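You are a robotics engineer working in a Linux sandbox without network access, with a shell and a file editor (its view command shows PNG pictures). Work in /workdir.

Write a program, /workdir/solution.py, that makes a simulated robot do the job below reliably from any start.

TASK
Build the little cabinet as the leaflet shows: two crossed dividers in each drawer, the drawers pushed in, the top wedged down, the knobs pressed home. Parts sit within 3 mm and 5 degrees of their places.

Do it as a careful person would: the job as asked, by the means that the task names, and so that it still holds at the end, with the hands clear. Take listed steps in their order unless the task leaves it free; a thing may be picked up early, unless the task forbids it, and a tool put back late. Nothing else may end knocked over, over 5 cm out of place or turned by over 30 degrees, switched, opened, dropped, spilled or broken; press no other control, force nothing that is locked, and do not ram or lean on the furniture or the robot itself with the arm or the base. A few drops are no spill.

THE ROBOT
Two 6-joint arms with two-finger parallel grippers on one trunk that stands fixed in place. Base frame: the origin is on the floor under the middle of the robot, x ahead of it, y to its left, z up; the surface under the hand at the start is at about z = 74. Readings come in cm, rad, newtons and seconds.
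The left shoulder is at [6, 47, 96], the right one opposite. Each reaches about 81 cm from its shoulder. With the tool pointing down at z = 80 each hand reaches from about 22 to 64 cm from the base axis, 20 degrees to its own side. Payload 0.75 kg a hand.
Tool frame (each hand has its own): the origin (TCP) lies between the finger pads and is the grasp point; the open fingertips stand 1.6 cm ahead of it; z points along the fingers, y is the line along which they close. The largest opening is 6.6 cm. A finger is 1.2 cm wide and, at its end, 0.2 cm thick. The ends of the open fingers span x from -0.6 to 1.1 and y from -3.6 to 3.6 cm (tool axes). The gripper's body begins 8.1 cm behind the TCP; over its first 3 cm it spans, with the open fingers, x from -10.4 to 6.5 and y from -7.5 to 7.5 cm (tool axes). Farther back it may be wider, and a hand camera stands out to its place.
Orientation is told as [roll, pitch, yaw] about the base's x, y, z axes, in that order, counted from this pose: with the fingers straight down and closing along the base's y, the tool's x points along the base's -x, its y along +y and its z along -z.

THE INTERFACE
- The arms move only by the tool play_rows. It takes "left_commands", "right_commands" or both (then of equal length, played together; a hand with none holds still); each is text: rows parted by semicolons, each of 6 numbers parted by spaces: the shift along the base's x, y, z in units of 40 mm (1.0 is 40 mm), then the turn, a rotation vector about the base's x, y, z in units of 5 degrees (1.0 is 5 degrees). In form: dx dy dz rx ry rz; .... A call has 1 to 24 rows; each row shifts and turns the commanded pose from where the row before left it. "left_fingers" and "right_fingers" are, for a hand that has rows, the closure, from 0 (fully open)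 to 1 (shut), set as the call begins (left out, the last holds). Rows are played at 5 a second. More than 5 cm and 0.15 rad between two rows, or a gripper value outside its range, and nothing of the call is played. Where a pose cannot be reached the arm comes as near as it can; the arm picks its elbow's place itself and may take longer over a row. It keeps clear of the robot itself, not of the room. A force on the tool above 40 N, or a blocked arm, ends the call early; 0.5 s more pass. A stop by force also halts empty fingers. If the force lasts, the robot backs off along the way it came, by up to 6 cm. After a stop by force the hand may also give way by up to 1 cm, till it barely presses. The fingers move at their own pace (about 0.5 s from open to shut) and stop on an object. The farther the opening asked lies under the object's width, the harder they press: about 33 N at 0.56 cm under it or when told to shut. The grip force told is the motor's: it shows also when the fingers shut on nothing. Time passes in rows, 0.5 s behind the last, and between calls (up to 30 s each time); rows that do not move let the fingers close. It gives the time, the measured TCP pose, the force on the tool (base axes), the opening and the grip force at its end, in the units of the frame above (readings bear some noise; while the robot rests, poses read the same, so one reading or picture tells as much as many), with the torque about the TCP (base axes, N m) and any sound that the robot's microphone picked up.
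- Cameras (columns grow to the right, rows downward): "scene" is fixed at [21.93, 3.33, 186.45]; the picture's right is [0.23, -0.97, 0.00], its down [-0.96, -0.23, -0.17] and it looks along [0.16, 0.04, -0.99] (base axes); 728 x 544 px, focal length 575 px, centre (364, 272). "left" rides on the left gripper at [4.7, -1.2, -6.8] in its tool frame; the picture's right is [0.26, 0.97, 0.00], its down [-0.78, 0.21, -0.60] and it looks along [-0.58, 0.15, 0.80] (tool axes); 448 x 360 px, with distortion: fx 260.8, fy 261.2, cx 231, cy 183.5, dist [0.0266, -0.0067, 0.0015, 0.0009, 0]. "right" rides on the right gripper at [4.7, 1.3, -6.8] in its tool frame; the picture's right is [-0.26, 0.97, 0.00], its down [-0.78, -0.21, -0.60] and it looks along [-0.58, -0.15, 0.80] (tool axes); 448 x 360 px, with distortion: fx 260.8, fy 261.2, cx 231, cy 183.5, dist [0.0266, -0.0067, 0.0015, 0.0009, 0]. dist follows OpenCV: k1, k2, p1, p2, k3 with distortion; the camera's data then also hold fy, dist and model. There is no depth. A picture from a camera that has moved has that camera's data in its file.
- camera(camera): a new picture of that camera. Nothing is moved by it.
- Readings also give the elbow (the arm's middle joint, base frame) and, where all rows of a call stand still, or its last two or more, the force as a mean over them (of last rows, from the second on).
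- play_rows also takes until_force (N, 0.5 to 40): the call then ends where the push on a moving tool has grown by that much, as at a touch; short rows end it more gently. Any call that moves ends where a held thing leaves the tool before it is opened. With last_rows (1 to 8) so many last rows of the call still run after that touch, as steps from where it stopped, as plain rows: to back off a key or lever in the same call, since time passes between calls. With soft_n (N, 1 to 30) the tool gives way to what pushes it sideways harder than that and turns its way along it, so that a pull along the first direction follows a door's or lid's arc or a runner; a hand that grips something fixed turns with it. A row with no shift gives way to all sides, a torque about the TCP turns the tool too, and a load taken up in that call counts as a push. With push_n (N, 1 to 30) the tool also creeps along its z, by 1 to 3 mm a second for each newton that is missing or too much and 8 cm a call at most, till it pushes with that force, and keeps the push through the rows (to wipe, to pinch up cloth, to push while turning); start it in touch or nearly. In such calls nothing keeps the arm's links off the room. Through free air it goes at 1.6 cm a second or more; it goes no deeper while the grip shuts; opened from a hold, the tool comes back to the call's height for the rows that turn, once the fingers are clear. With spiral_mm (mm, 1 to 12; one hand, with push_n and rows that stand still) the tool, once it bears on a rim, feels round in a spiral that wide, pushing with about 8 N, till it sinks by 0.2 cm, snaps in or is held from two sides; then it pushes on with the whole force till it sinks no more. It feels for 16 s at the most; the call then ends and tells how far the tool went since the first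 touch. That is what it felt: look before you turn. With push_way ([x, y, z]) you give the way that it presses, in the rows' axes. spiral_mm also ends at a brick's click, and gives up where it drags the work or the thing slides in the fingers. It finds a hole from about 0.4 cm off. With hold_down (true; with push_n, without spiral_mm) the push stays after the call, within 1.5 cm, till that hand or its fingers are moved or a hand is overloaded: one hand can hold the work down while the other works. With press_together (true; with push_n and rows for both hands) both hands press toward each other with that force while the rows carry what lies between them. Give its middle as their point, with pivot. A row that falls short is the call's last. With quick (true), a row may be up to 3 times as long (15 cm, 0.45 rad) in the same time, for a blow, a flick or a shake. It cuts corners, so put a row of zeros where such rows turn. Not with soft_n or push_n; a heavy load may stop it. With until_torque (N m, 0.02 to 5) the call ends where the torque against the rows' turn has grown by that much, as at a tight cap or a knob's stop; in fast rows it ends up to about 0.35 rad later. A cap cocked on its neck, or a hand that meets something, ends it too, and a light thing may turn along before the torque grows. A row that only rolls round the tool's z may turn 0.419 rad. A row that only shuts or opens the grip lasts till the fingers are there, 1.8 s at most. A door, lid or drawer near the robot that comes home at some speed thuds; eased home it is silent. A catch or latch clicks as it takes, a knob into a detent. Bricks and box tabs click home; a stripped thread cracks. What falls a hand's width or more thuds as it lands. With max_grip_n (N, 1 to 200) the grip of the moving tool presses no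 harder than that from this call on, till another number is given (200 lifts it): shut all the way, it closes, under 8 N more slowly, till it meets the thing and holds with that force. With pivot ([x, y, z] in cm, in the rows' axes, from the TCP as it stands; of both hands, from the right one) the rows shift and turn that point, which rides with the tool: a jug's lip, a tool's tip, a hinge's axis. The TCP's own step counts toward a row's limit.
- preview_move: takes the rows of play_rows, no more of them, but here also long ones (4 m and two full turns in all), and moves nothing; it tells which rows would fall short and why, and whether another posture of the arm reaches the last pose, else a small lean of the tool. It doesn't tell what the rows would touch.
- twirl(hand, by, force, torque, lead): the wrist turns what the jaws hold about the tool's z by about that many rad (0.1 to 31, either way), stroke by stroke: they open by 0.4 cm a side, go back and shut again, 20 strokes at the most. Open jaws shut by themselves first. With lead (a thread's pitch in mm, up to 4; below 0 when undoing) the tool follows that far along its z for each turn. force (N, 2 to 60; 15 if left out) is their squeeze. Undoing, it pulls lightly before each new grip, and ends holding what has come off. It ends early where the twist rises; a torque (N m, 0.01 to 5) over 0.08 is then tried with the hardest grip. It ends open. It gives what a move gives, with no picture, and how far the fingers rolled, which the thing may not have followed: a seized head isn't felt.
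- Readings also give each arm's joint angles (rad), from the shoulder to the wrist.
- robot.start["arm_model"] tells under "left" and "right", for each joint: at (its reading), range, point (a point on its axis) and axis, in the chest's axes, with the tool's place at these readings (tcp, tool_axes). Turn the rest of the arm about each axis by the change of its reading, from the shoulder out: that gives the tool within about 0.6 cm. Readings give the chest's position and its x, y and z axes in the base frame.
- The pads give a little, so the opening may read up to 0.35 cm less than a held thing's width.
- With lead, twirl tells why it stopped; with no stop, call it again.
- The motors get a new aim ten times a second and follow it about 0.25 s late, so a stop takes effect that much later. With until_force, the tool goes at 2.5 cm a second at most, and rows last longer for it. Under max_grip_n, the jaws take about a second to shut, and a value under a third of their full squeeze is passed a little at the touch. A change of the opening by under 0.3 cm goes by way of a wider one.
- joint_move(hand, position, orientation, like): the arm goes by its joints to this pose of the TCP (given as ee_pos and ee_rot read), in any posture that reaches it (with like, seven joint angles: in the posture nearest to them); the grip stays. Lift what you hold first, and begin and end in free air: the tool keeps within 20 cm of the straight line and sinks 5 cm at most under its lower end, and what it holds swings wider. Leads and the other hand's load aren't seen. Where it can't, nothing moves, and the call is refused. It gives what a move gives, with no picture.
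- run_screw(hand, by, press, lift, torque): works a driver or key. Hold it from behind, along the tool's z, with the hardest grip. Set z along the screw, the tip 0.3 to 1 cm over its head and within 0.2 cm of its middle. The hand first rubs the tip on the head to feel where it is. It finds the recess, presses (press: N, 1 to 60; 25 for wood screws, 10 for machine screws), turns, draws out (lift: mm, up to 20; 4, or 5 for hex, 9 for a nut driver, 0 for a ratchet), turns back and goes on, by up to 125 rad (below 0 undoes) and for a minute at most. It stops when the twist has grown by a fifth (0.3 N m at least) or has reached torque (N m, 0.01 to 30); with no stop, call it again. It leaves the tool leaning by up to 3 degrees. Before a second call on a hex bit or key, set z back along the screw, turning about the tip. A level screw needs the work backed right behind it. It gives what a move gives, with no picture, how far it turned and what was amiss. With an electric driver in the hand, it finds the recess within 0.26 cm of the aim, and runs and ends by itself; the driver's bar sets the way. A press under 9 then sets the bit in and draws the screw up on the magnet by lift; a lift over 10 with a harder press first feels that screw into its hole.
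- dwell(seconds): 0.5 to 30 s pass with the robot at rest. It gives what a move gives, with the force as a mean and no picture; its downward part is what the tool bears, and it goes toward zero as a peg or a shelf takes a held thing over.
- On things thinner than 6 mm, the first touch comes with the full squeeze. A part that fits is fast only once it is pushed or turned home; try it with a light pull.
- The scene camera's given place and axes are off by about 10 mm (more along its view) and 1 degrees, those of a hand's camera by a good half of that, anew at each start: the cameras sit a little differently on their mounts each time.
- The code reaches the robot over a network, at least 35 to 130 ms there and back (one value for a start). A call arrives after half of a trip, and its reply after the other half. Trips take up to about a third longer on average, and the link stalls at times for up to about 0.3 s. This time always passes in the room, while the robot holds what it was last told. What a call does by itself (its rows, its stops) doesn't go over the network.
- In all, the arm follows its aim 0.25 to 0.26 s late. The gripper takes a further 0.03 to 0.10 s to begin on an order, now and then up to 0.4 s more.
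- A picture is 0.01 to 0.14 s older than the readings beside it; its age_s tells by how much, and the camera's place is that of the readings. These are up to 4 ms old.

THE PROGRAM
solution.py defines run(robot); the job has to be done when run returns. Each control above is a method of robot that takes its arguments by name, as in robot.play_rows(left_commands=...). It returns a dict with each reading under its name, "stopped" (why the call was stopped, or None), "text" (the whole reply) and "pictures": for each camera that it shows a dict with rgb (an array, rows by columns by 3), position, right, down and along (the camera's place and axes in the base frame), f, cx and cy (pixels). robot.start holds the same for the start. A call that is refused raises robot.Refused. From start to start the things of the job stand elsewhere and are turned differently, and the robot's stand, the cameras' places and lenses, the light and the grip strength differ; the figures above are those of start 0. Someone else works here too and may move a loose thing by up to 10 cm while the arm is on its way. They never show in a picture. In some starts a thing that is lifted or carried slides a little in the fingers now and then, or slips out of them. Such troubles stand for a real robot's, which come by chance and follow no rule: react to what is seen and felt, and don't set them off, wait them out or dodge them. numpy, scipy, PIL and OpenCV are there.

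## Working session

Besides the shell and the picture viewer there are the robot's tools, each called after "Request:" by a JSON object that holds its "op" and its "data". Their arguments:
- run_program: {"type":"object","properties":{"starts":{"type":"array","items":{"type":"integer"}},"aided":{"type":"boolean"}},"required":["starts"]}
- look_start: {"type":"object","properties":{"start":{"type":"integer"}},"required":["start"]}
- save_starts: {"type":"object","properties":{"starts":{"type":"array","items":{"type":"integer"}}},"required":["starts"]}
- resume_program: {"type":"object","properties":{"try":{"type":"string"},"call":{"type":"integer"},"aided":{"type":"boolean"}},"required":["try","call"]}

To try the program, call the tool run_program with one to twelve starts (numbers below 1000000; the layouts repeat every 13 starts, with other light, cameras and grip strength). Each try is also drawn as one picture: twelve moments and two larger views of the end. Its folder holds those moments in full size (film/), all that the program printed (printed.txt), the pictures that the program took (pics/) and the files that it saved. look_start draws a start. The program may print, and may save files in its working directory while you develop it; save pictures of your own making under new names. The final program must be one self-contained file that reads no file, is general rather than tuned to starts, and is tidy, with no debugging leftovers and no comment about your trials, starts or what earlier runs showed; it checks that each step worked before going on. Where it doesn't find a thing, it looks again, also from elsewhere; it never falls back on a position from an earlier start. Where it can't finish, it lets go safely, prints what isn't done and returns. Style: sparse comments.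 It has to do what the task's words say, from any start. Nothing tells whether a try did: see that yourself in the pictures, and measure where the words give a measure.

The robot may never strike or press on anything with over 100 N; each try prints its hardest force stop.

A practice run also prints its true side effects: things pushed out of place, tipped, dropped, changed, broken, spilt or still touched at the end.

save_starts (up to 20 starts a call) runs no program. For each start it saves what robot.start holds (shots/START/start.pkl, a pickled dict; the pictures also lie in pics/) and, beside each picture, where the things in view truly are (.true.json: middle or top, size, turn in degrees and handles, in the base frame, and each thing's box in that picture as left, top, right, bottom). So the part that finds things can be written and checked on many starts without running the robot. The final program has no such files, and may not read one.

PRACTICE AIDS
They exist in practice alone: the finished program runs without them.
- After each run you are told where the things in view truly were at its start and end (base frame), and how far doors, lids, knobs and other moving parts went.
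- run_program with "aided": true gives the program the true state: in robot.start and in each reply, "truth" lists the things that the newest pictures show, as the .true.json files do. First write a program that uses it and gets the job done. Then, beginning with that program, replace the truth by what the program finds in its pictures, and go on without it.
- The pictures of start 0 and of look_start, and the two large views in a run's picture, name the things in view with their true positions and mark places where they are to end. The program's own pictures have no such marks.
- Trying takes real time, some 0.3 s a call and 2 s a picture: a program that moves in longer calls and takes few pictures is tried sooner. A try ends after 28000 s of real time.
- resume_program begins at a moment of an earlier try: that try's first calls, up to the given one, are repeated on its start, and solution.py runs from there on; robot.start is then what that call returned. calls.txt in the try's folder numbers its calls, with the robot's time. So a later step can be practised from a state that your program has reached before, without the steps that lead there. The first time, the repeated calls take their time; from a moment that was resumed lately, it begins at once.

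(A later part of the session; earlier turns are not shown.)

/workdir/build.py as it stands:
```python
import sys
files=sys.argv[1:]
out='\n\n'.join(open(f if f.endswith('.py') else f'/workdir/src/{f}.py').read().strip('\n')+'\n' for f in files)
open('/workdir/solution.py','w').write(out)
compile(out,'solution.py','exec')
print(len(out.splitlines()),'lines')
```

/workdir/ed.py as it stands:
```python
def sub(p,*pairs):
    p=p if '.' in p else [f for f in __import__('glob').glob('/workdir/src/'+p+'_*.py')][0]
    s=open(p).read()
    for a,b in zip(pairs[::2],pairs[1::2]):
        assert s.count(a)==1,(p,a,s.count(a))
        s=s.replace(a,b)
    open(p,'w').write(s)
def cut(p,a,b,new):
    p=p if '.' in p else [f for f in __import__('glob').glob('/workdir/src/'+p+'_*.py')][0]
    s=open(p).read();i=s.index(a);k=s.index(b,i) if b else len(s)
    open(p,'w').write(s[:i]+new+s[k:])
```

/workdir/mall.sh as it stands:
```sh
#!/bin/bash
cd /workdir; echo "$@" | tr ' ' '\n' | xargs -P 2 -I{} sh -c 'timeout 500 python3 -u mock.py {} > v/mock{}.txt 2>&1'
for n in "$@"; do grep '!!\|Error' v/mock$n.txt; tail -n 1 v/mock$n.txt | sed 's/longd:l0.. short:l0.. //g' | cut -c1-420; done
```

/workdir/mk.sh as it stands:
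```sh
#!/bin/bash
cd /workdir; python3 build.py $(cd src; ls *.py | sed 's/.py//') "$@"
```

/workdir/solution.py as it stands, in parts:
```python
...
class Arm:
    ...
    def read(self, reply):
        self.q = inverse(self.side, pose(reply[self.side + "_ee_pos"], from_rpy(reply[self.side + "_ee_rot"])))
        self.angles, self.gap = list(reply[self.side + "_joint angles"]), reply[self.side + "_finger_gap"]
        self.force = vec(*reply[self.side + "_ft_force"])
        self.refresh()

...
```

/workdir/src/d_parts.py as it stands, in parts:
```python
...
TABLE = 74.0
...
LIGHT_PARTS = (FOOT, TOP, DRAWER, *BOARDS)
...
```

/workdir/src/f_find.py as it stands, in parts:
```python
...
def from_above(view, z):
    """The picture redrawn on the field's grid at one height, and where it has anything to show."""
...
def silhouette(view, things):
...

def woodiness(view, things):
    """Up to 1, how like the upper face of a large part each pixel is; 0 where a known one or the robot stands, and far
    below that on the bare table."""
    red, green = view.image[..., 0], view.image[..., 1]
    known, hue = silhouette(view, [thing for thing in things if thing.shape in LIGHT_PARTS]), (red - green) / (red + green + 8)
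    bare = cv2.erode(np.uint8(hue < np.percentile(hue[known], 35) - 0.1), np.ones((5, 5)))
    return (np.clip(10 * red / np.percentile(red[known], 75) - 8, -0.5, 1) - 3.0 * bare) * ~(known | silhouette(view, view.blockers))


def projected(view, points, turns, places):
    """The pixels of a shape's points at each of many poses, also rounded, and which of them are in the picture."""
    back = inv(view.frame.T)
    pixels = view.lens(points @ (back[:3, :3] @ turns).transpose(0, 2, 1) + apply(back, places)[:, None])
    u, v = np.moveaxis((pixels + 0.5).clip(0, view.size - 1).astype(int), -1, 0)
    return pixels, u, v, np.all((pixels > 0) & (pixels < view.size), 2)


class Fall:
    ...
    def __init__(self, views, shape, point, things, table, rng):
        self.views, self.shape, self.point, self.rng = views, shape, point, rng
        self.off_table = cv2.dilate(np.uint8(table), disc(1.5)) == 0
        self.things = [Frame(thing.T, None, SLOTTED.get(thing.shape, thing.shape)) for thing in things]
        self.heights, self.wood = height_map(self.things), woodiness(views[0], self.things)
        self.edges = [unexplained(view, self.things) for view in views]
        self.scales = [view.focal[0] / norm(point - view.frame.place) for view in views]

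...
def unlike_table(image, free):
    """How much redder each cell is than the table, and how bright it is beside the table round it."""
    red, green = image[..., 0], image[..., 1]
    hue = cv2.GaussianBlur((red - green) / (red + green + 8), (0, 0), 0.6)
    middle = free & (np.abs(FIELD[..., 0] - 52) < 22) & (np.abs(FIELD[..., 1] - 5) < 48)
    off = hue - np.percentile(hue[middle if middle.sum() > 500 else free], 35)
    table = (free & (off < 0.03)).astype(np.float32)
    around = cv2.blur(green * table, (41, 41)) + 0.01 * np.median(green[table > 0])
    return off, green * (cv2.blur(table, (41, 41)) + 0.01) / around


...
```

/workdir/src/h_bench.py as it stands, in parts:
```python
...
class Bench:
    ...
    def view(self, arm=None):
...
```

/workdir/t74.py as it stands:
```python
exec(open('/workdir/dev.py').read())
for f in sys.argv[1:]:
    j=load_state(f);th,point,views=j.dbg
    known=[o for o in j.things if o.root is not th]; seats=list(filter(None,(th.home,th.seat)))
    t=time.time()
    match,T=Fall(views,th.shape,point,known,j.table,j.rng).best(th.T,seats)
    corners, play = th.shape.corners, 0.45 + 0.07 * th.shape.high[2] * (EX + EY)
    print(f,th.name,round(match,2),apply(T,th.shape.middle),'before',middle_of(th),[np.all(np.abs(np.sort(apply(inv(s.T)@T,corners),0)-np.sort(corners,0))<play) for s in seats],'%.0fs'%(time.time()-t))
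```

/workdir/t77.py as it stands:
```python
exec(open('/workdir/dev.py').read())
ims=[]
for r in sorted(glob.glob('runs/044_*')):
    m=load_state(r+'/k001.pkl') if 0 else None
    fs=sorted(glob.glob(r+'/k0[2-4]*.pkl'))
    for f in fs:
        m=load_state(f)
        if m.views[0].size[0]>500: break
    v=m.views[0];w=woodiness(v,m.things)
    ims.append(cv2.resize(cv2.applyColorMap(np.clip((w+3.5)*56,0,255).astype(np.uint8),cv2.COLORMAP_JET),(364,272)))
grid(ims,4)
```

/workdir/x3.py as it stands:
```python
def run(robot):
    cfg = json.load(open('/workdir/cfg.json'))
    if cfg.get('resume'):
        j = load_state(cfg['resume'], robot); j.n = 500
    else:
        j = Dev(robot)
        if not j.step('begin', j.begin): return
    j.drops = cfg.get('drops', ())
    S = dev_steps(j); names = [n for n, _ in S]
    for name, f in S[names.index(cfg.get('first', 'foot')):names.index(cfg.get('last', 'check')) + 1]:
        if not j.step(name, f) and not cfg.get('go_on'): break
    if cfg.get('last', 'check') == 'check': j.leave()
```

View /workdir/v/a.png

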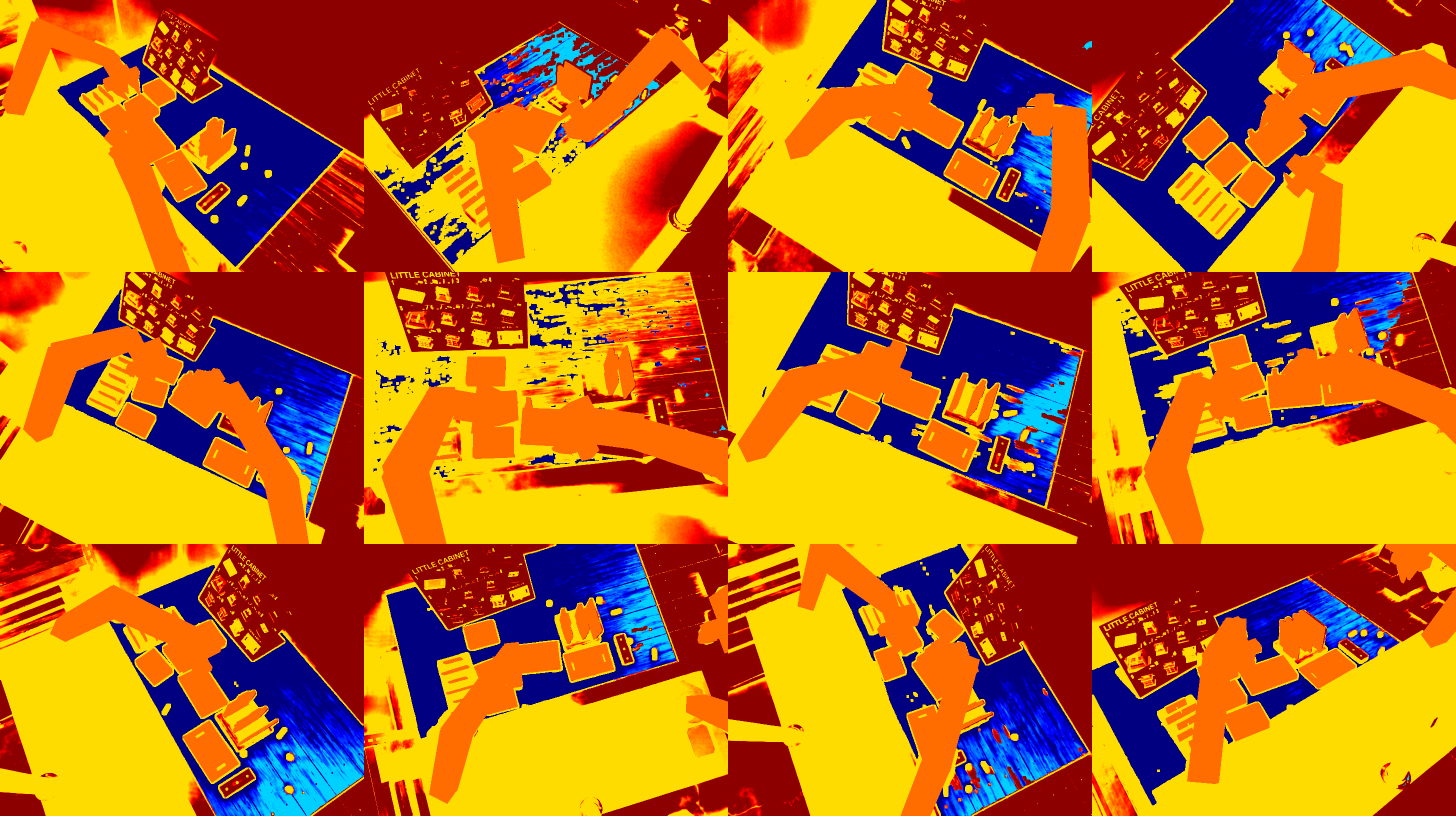

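```bash
cd /workdir && cat > /tmp/e6.py <<'E'
from ed import *
cut('f','def woodiness','def projected','''def redness(image):
    red, green = image[..., 0], image[..., 1]
    return cv2.GaussianBlur((red - green) / (red + green + 8), (0, 0), 0.6)


def woodiness(view, things, table):
    """Up to 1, how like the upper face of a large part each pixel is; 0 where a known one or the robot stands, and far
    below that on the bare table."""
    red, known = view.image[..., 0], silhouette(view, [thing for thing in things if thing.shape in LIGHT_PARTS])
    image, shown = from_above(view, TABLE)
    bare = cv2.erode(np.uint8(redness(view.image) < np.percentile(redness(image)[table & shown], 35) + 0.04), np.ones((5, 5)))
    bright = np.clip(10 * red / np.percentile(red[known], 75) - 8, -0.5, 1)
    return (bright - 3.0 * bare) * ~(known | silhouette(view, view.blockers))


''')
sub('f','woodiness(views[0], self.things)','woodiness(views[0], self.things, table)','''    red, green = image[..., 0], image[..., 1]
    hue = cv2.GaussianBlur((red - green) / (red + green + 8), (0, 0), 0.6)
    middle''','''    hue, green = redness(image), image[..., 1]
    middle''')
sub('t77.py','woodiness(v,m.things)','woodiness(v,m.things,m.table)')
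E
python3 /tmp/e6.py; OMP_NUM_THREADS=1 python3 t77.py &  OMP_NUM_THREADS=1 python3 t74.py runs/044_start45/f041.pkl runs/040_start7/f018.pkl runs/040_start7/f034.pkl; wait; cat mock.py | head -80
```

```text
runs/044_start45/f041.pkl back 0.93 [ 47.05 -23.2   81.02] before [ 54.61 -63.4   74.18] [np.True_] 21s
runs/040_start7/f018.pkl long divider 0.81 [30.33 37.45 74.36] before [30.33 37.45 74.34] [np.False_, np.False_] 23s
runs/040_start7/f034.pkl short divider 0.86 [42.21 30.5  75.66] before [42.21 30.5  75.66] [np.False_, np.False_] 24s
exec(open('/workdir/dev.py').read())
KNOBS={0:[(50.6,-24),(36,-42.3),(40,13.2)],1:[(72.3,-22.4),(49,-30),(44,-42)],2:[(45,-23.5),(59.5,-33),(51.2,-41.8)],3:[(66.5,-10.5),(38.9,-38.7),(61,-31.8)],4:[(47.9,-33),(72,-30),(35,-37)],
 5:[(65,-19.7),(55.5,-22.6),(49.7,-24)],6:[(62,-38.2),(38,-40.7),(34,-48)],7:[(68.9,-32.7),(62.5,-41.5),(49,-48)],8:[(31.2,-51.8),(23.7,-3),(36.3,-46.8)],9:[(64.4,-28.6),(42.7,-33),(55,-40)],10:[(32.2,-40.2),(38,-43),(63,-15)],11:[(50,-24),(42,-33),(35,-34)],12:[(60,-24.8),(35,-32.2),(55,-35)]}
WEDGES={9:[(32.7,-47.8,5),(46.4,-49.4,9)]}
class FakeRobot:
    def __init__(s,n): s.start=start(n)
class Mock(Job):
    verbose=True
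    def __init__(s,n):
        s.n=n;s.t=0;s.calls=0;s.pics=0;s.worst=9;s.trace=[]
        super().__init__(FakeRobot(n))
    def place_joints(s,arm,T):
        arm.q=inverse(arm.side,T);arm.refresh();s.t+=2
    def follow(s,arm,qs,gap=None,force=(0,0,0)):
        s.t+=0.2*len(qs)+0.6;s.calls+=1
        if gap is not None:
            arm.gap=gap if gap>0 else s._w
        arm.q=np.array(qs[-1]);arm.refresh()
    def play(s,aims,gap=None): s.t+=1
    def bear(s,arm,thing,way,*a):
        if arm.held: s.slide(arm,moved(arm.tool.T,0.4*way))
        s.trace.append(('F',arm.side[0],arm.strength(arm.q,way)))
        if arm.strength(arm.q,way)>20: s.fast.add(thing)
    def tell(s,what,thing,plan,T):
        if s.verbose: print('    %s %s %s cost %.2f lean %.0f short %.1f'%(what,thing.name,plan.arm.side,plan.cost,math.acos(min(1,-T[2,2]))/DEG,plan.short),'tip',apply(plan.grip.T,FINGER_TIP).round(1),'z',plan.grip.T[:3,2].round(1),'x',plan.grip.T[:3,0].round(1))
        s.trace.append((what+thing.name,plan.arm.side[0],plan.cost))
    def grasp(s,thing,plan):
        s._w=plan.grip.width;s.tell('',thing,plan,thing.T@plan.like@plan.grip.T)
        super().grasp(thing,plan);s._w=0
    def face(s,thing,way,plan,*a):
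        super().face(thing,way,plan,*a)
        if plan: s.tell('push',thing,plan,thing.T@plan.grip.T)
        return plan
    def find_in_hand(s,arm): return 0
    def learn(s,views,near=False): return {t:1.0 for t in s.things}
    def lean(s,arm,seat,beside):
        p=super().lean(arm,seat,beside);return p-0.3*seat.way*(beside[1]>0.8)
    def look(s,*arms):
        s.pics+=len(arms);s.views=[];return {t:1.0 for t in s.things}
    def setup(s):
        for arm in s.arms: s.place_joints(arm,PARKED[arm.side])
        n=s.n;W=[]
        for t in truth(n):
            x,y,z=t['centre'];a=(t['yaw']+90)*DEG;nm=t['name']
            M=None
            if nm=='cabinet foot': M=[part(FOOT)]
            if nm=='cabinet top': M=[part(TOP)]
            if nm=='drawer box': M=[part(DRAWER)]
            if nm=='tusk wedge': W.append((x,y,t['yaw']))
            if nm=='cabinet back':
                M=panel_rack();y+=6.2;a=0;s.add(part(KNOB_BLOCK,flat(x-15,y-16.5,74)),spread(0.1,0.01))
            if M:
                M[0].local=flat(x,y,0,a)@M[0].local
                for m in M: s.add(m,spread(0.1,0.01))
        for x,y,a in WEDGES.get(n,W): s.add(part(WEDGE,flat(x,y,74,(a+180)*DEG)),spread(0.1,0.01))
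        for x,y in KNOBS[n]: s.add(part(KNOB,flat(x,y,0)@RESTS[KNOB][0]),spread(0.1,0.01))
        x,y,z=[t for t in truth(n) if t['name']=='long divider'][0]['centre']
        M=divider_rack();M[0].local=flat(x+11.22,y,74)
        for m in M: s.add(m,spread(0.1,0.01))
        R=s.the(PANEL_RACK).place;edge=R[0]-27.3
        s.table=(FIELD[...,0]>edge)&(FIELD[...,1]>-45)&(FIELD[...,0]<75)
        s.fixtures.append(Frame(np.eye(4),None,Shape(pieces=[[(x+0.25*r,y+R[1]+13.5,74+r) for x,y in((R[0]+19,7),(R[0]+19,50),(90,7),(90,50)) for r in(0,30)]])))
if __name__=='__main__':
  Mock.verbose='-q' not in sys.argv
  for n in [int(a) for a in sys.argv[1:] if a.isdigit()]:
    m=Mock(n);m.setup();t00=time.time()
    for name,f in dev_steps(m):
        t=time.time();t0=m.t
        try: f()
        except Trouble as e: print('  !!',name,e);break
        if m.verbose: print('  ',name,'cpu %.1f sim %.0f'%(time.time()-t,m.t-t0))
    F=m.the(FOOT);print(n,'site',F.place[:2].round(0),round(yaw_of(F.T)/DEG),'sim %.0f cpu %.0f'%(m.t,time.time()-t00),' '.join('%s:%s%.1f'%(a.replace(' ','')[:5],b,c) for a,b,c in m.trace))
```

View /workdir/v/a.png

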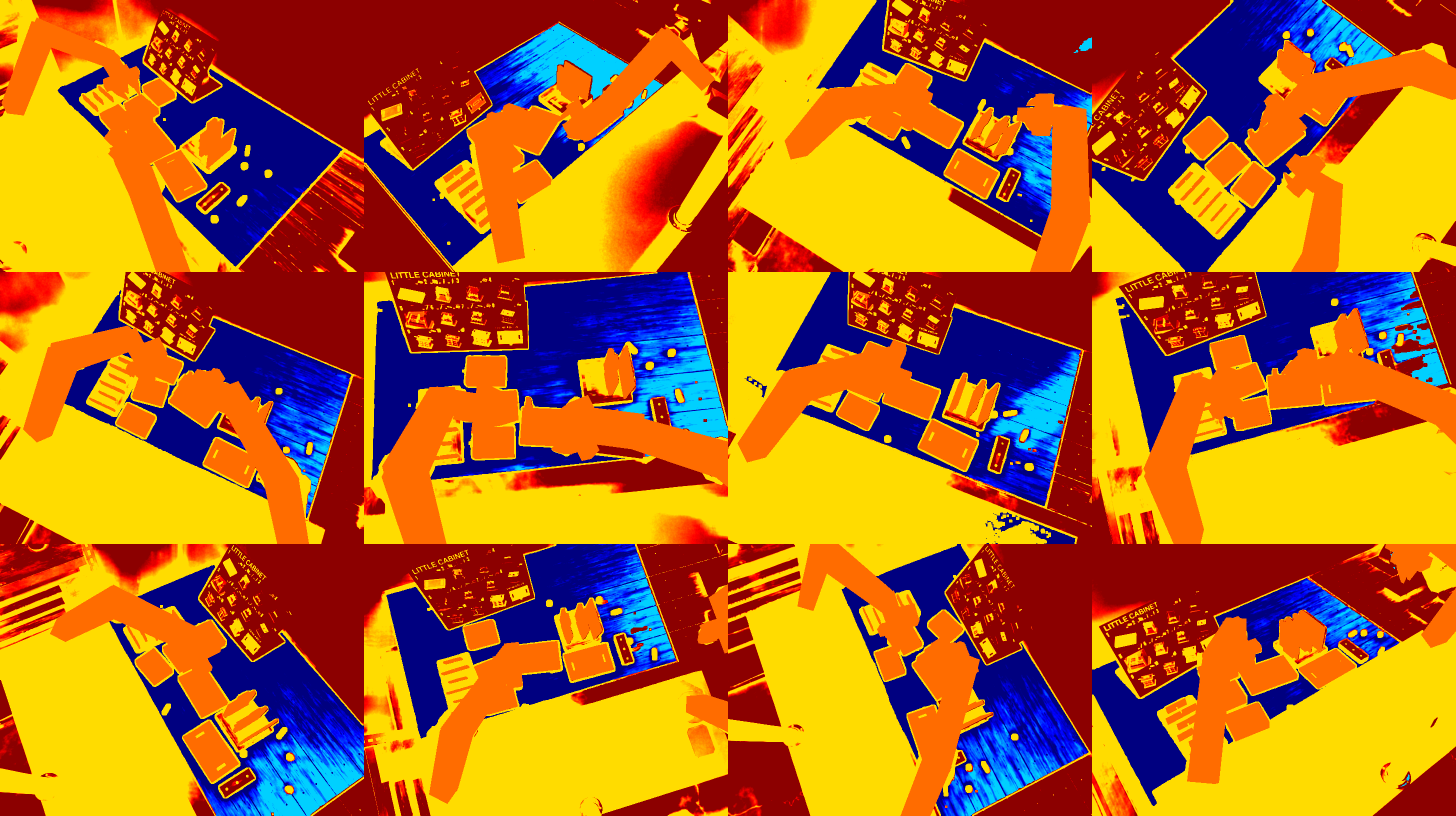

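```bash
cd /workdir && time ./mall.sh 5 8 3 1 12 0
```

```text
5 site [42.  8.] 0 sim 950 cpu 73 wedge:l2.3 foot:l1.2 lefts:l1.7 right:r0.6 back:r2.2 back:l0.7 drawe:l2.9 pushd:l2.0 drawe:l2.1 pushd:l1.0 drawe:l2.0 pushd:l0.8 top:r0.9 wedge:l1.7 pushw:l1.3 wedge:r8.1 pushw:r1.3 knob:r3.0 pusht:l4.1 F:r16.4 pushk:l1.2 pusht:r5.1 F:l23.9 knob:r3.0 pusht:l4.8 F:r16.1 pushk:l0.9 pusht:r5.7 F:l23.9 knob:r2.5 pusht:l4.2 F:r15.9 pushk:l0.9 pusht:r6.0 F:l23.9
8 site [43.  2.] 20 sim 886 cpu 77 foot:l1.4 lefts:r1.4 right:r0.6 back:r1.8 back:l1.5 longd:l1.1 short:l1.0 drawe:l3.3 pushd:l1.5 drawe:l2.7 pushd:r0.9 drawe:l2.6 pushd:r0.8 top:r1.0 wedge:r2.4 wedge:l2.0 pushw:l1.3 wedge:r1.7 pushw:r1.4 knob:r1.6 pusht:l4.5 F:r28.0 knob:r1.1 pusht:l6.4 F:r28.0 knob:r0.7 pusht:l3.9 F:r28.0
3 site [44.  3.] -10 sim 923 cpu 79 foot:l1.3 lefts:r1.2 right:r0.5 back:r2.4 longd:l1.4 short:l1.1 drawe:l2.9 pushd:l1.0 drawe:l2.0 pushd:l0.7 drawe:l2.0 pushd:l0.7 top:r0.8 wedge:r1.9 wedge:l2.0 pushw:l1.3 wedge:r1.7 pushw:r1.3 knob:r2.8 pusht:l4.7 F:r16.6 pushk:l1.1 pusht:r4.4 F:l25.4 knob:r2.5 pusht:l7.6 F:r15.3 pushk:l0.8 pusht:r4.5 F:l25.4 knob:r2.7 pusht:l4.9 F:r16.1 pushk:l0.8 pusht:r4.9 F:l25.6
1 site [45.  2.] -10 sim 940 cpu 76 foot:r1.5 lefts:r1.3 right:r0.6 back:r2.4 drawe:l0.8 longd:l1.5 short:l1.7 drawe:l2.9 pushd:l1.0 drawe:l2.0 pushd:l0.7 drawe:l2.1 pushd:l0.8 top:r0.8 wedge:r1.8 wedge:l1.9 pushw:l1.4 wedge:r2.2 pushw:r1.3 knob:r2.7 pusht:l4.9 F:r16.9 pushk:l0.9 pusht:r4.4 F:l24.9 knob:r2.1 pusht:l5.9 F:r16.2 pushk:l0.8 pusht:r4.3 F:l24.9 knob:r2.6 pusht:l6.0 F:r16.1 pushk:l0.8 pusht:r6.4 F:l25.0
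12 site [42. 12.] -10 sim 944 cpu 67 foot:l1.4 lefts:l2.3 right:r0.9 back:r2.3 back:l0.6 drawe:l0.7 longd:l1.7 short:l1.3 drawe:l2.9 pushd:l2.0 drawe:l2.0 pushd:l1.2 drawe:l2.1 pushd:l0.8 top:r1.9 wedge:r2.4 wedge:l1.9 pushw:l1.3 wedge:r2.2 pushw:r1.4 knob:r0.8 knob:l1.9 pusht:r8.2 F:l33.1 knob:r3.6 pusht:l1.6 F:r12.9 pushk:l1.2 pusht:r7.4 F:l33.1 knob:r3.0 pusht:l1.7 F:r12.9 pushk:l0.8 pusht:r7.0 F:l33.1
0 site [44. 10.] 10 sim 929 cpu 74 knob:l0.5 foot:l1.4 lefts:l1.7 right:r0.9 back:r2.2 back:l0.6 drawe:l2.9 pushd:l1.0 drawe:l2.2 pushd:l0.8 drawe:l2.0 pushd:l0.7 top:l0.8 wedge:r2.5 wedge:l2.1 pushw:l1.3 wedge:r1.9 pushw:r1.4 knob:l1.7 pusht:r8.1 F:l21.7 knob:r2.2 pusht:l6.6 F:r16.5 pushk:l1.5 pusht:r6.7 F:l21.7 knob:r1.7 pusht:l3.8 F:r17.7 pushk:l1.5 pusht:r6.8 F:l21.8
real	3m49.729s
user	7m22.285s
sys	0m4.744s
```

```bash
cd /workdir && cat cfg.json && ./mk.sh x_dev.py x3.py && python3 -c "import ast;ast.parse(open('solution.py').read())" && wc -l solution.py && df -h /workdir | tail -1 && du -sh runs
```

```text
{"go_on":true}
3184 lines
3184 solution.py
/dev/vda        252G   17G   65G  20% /
15G	runs
```

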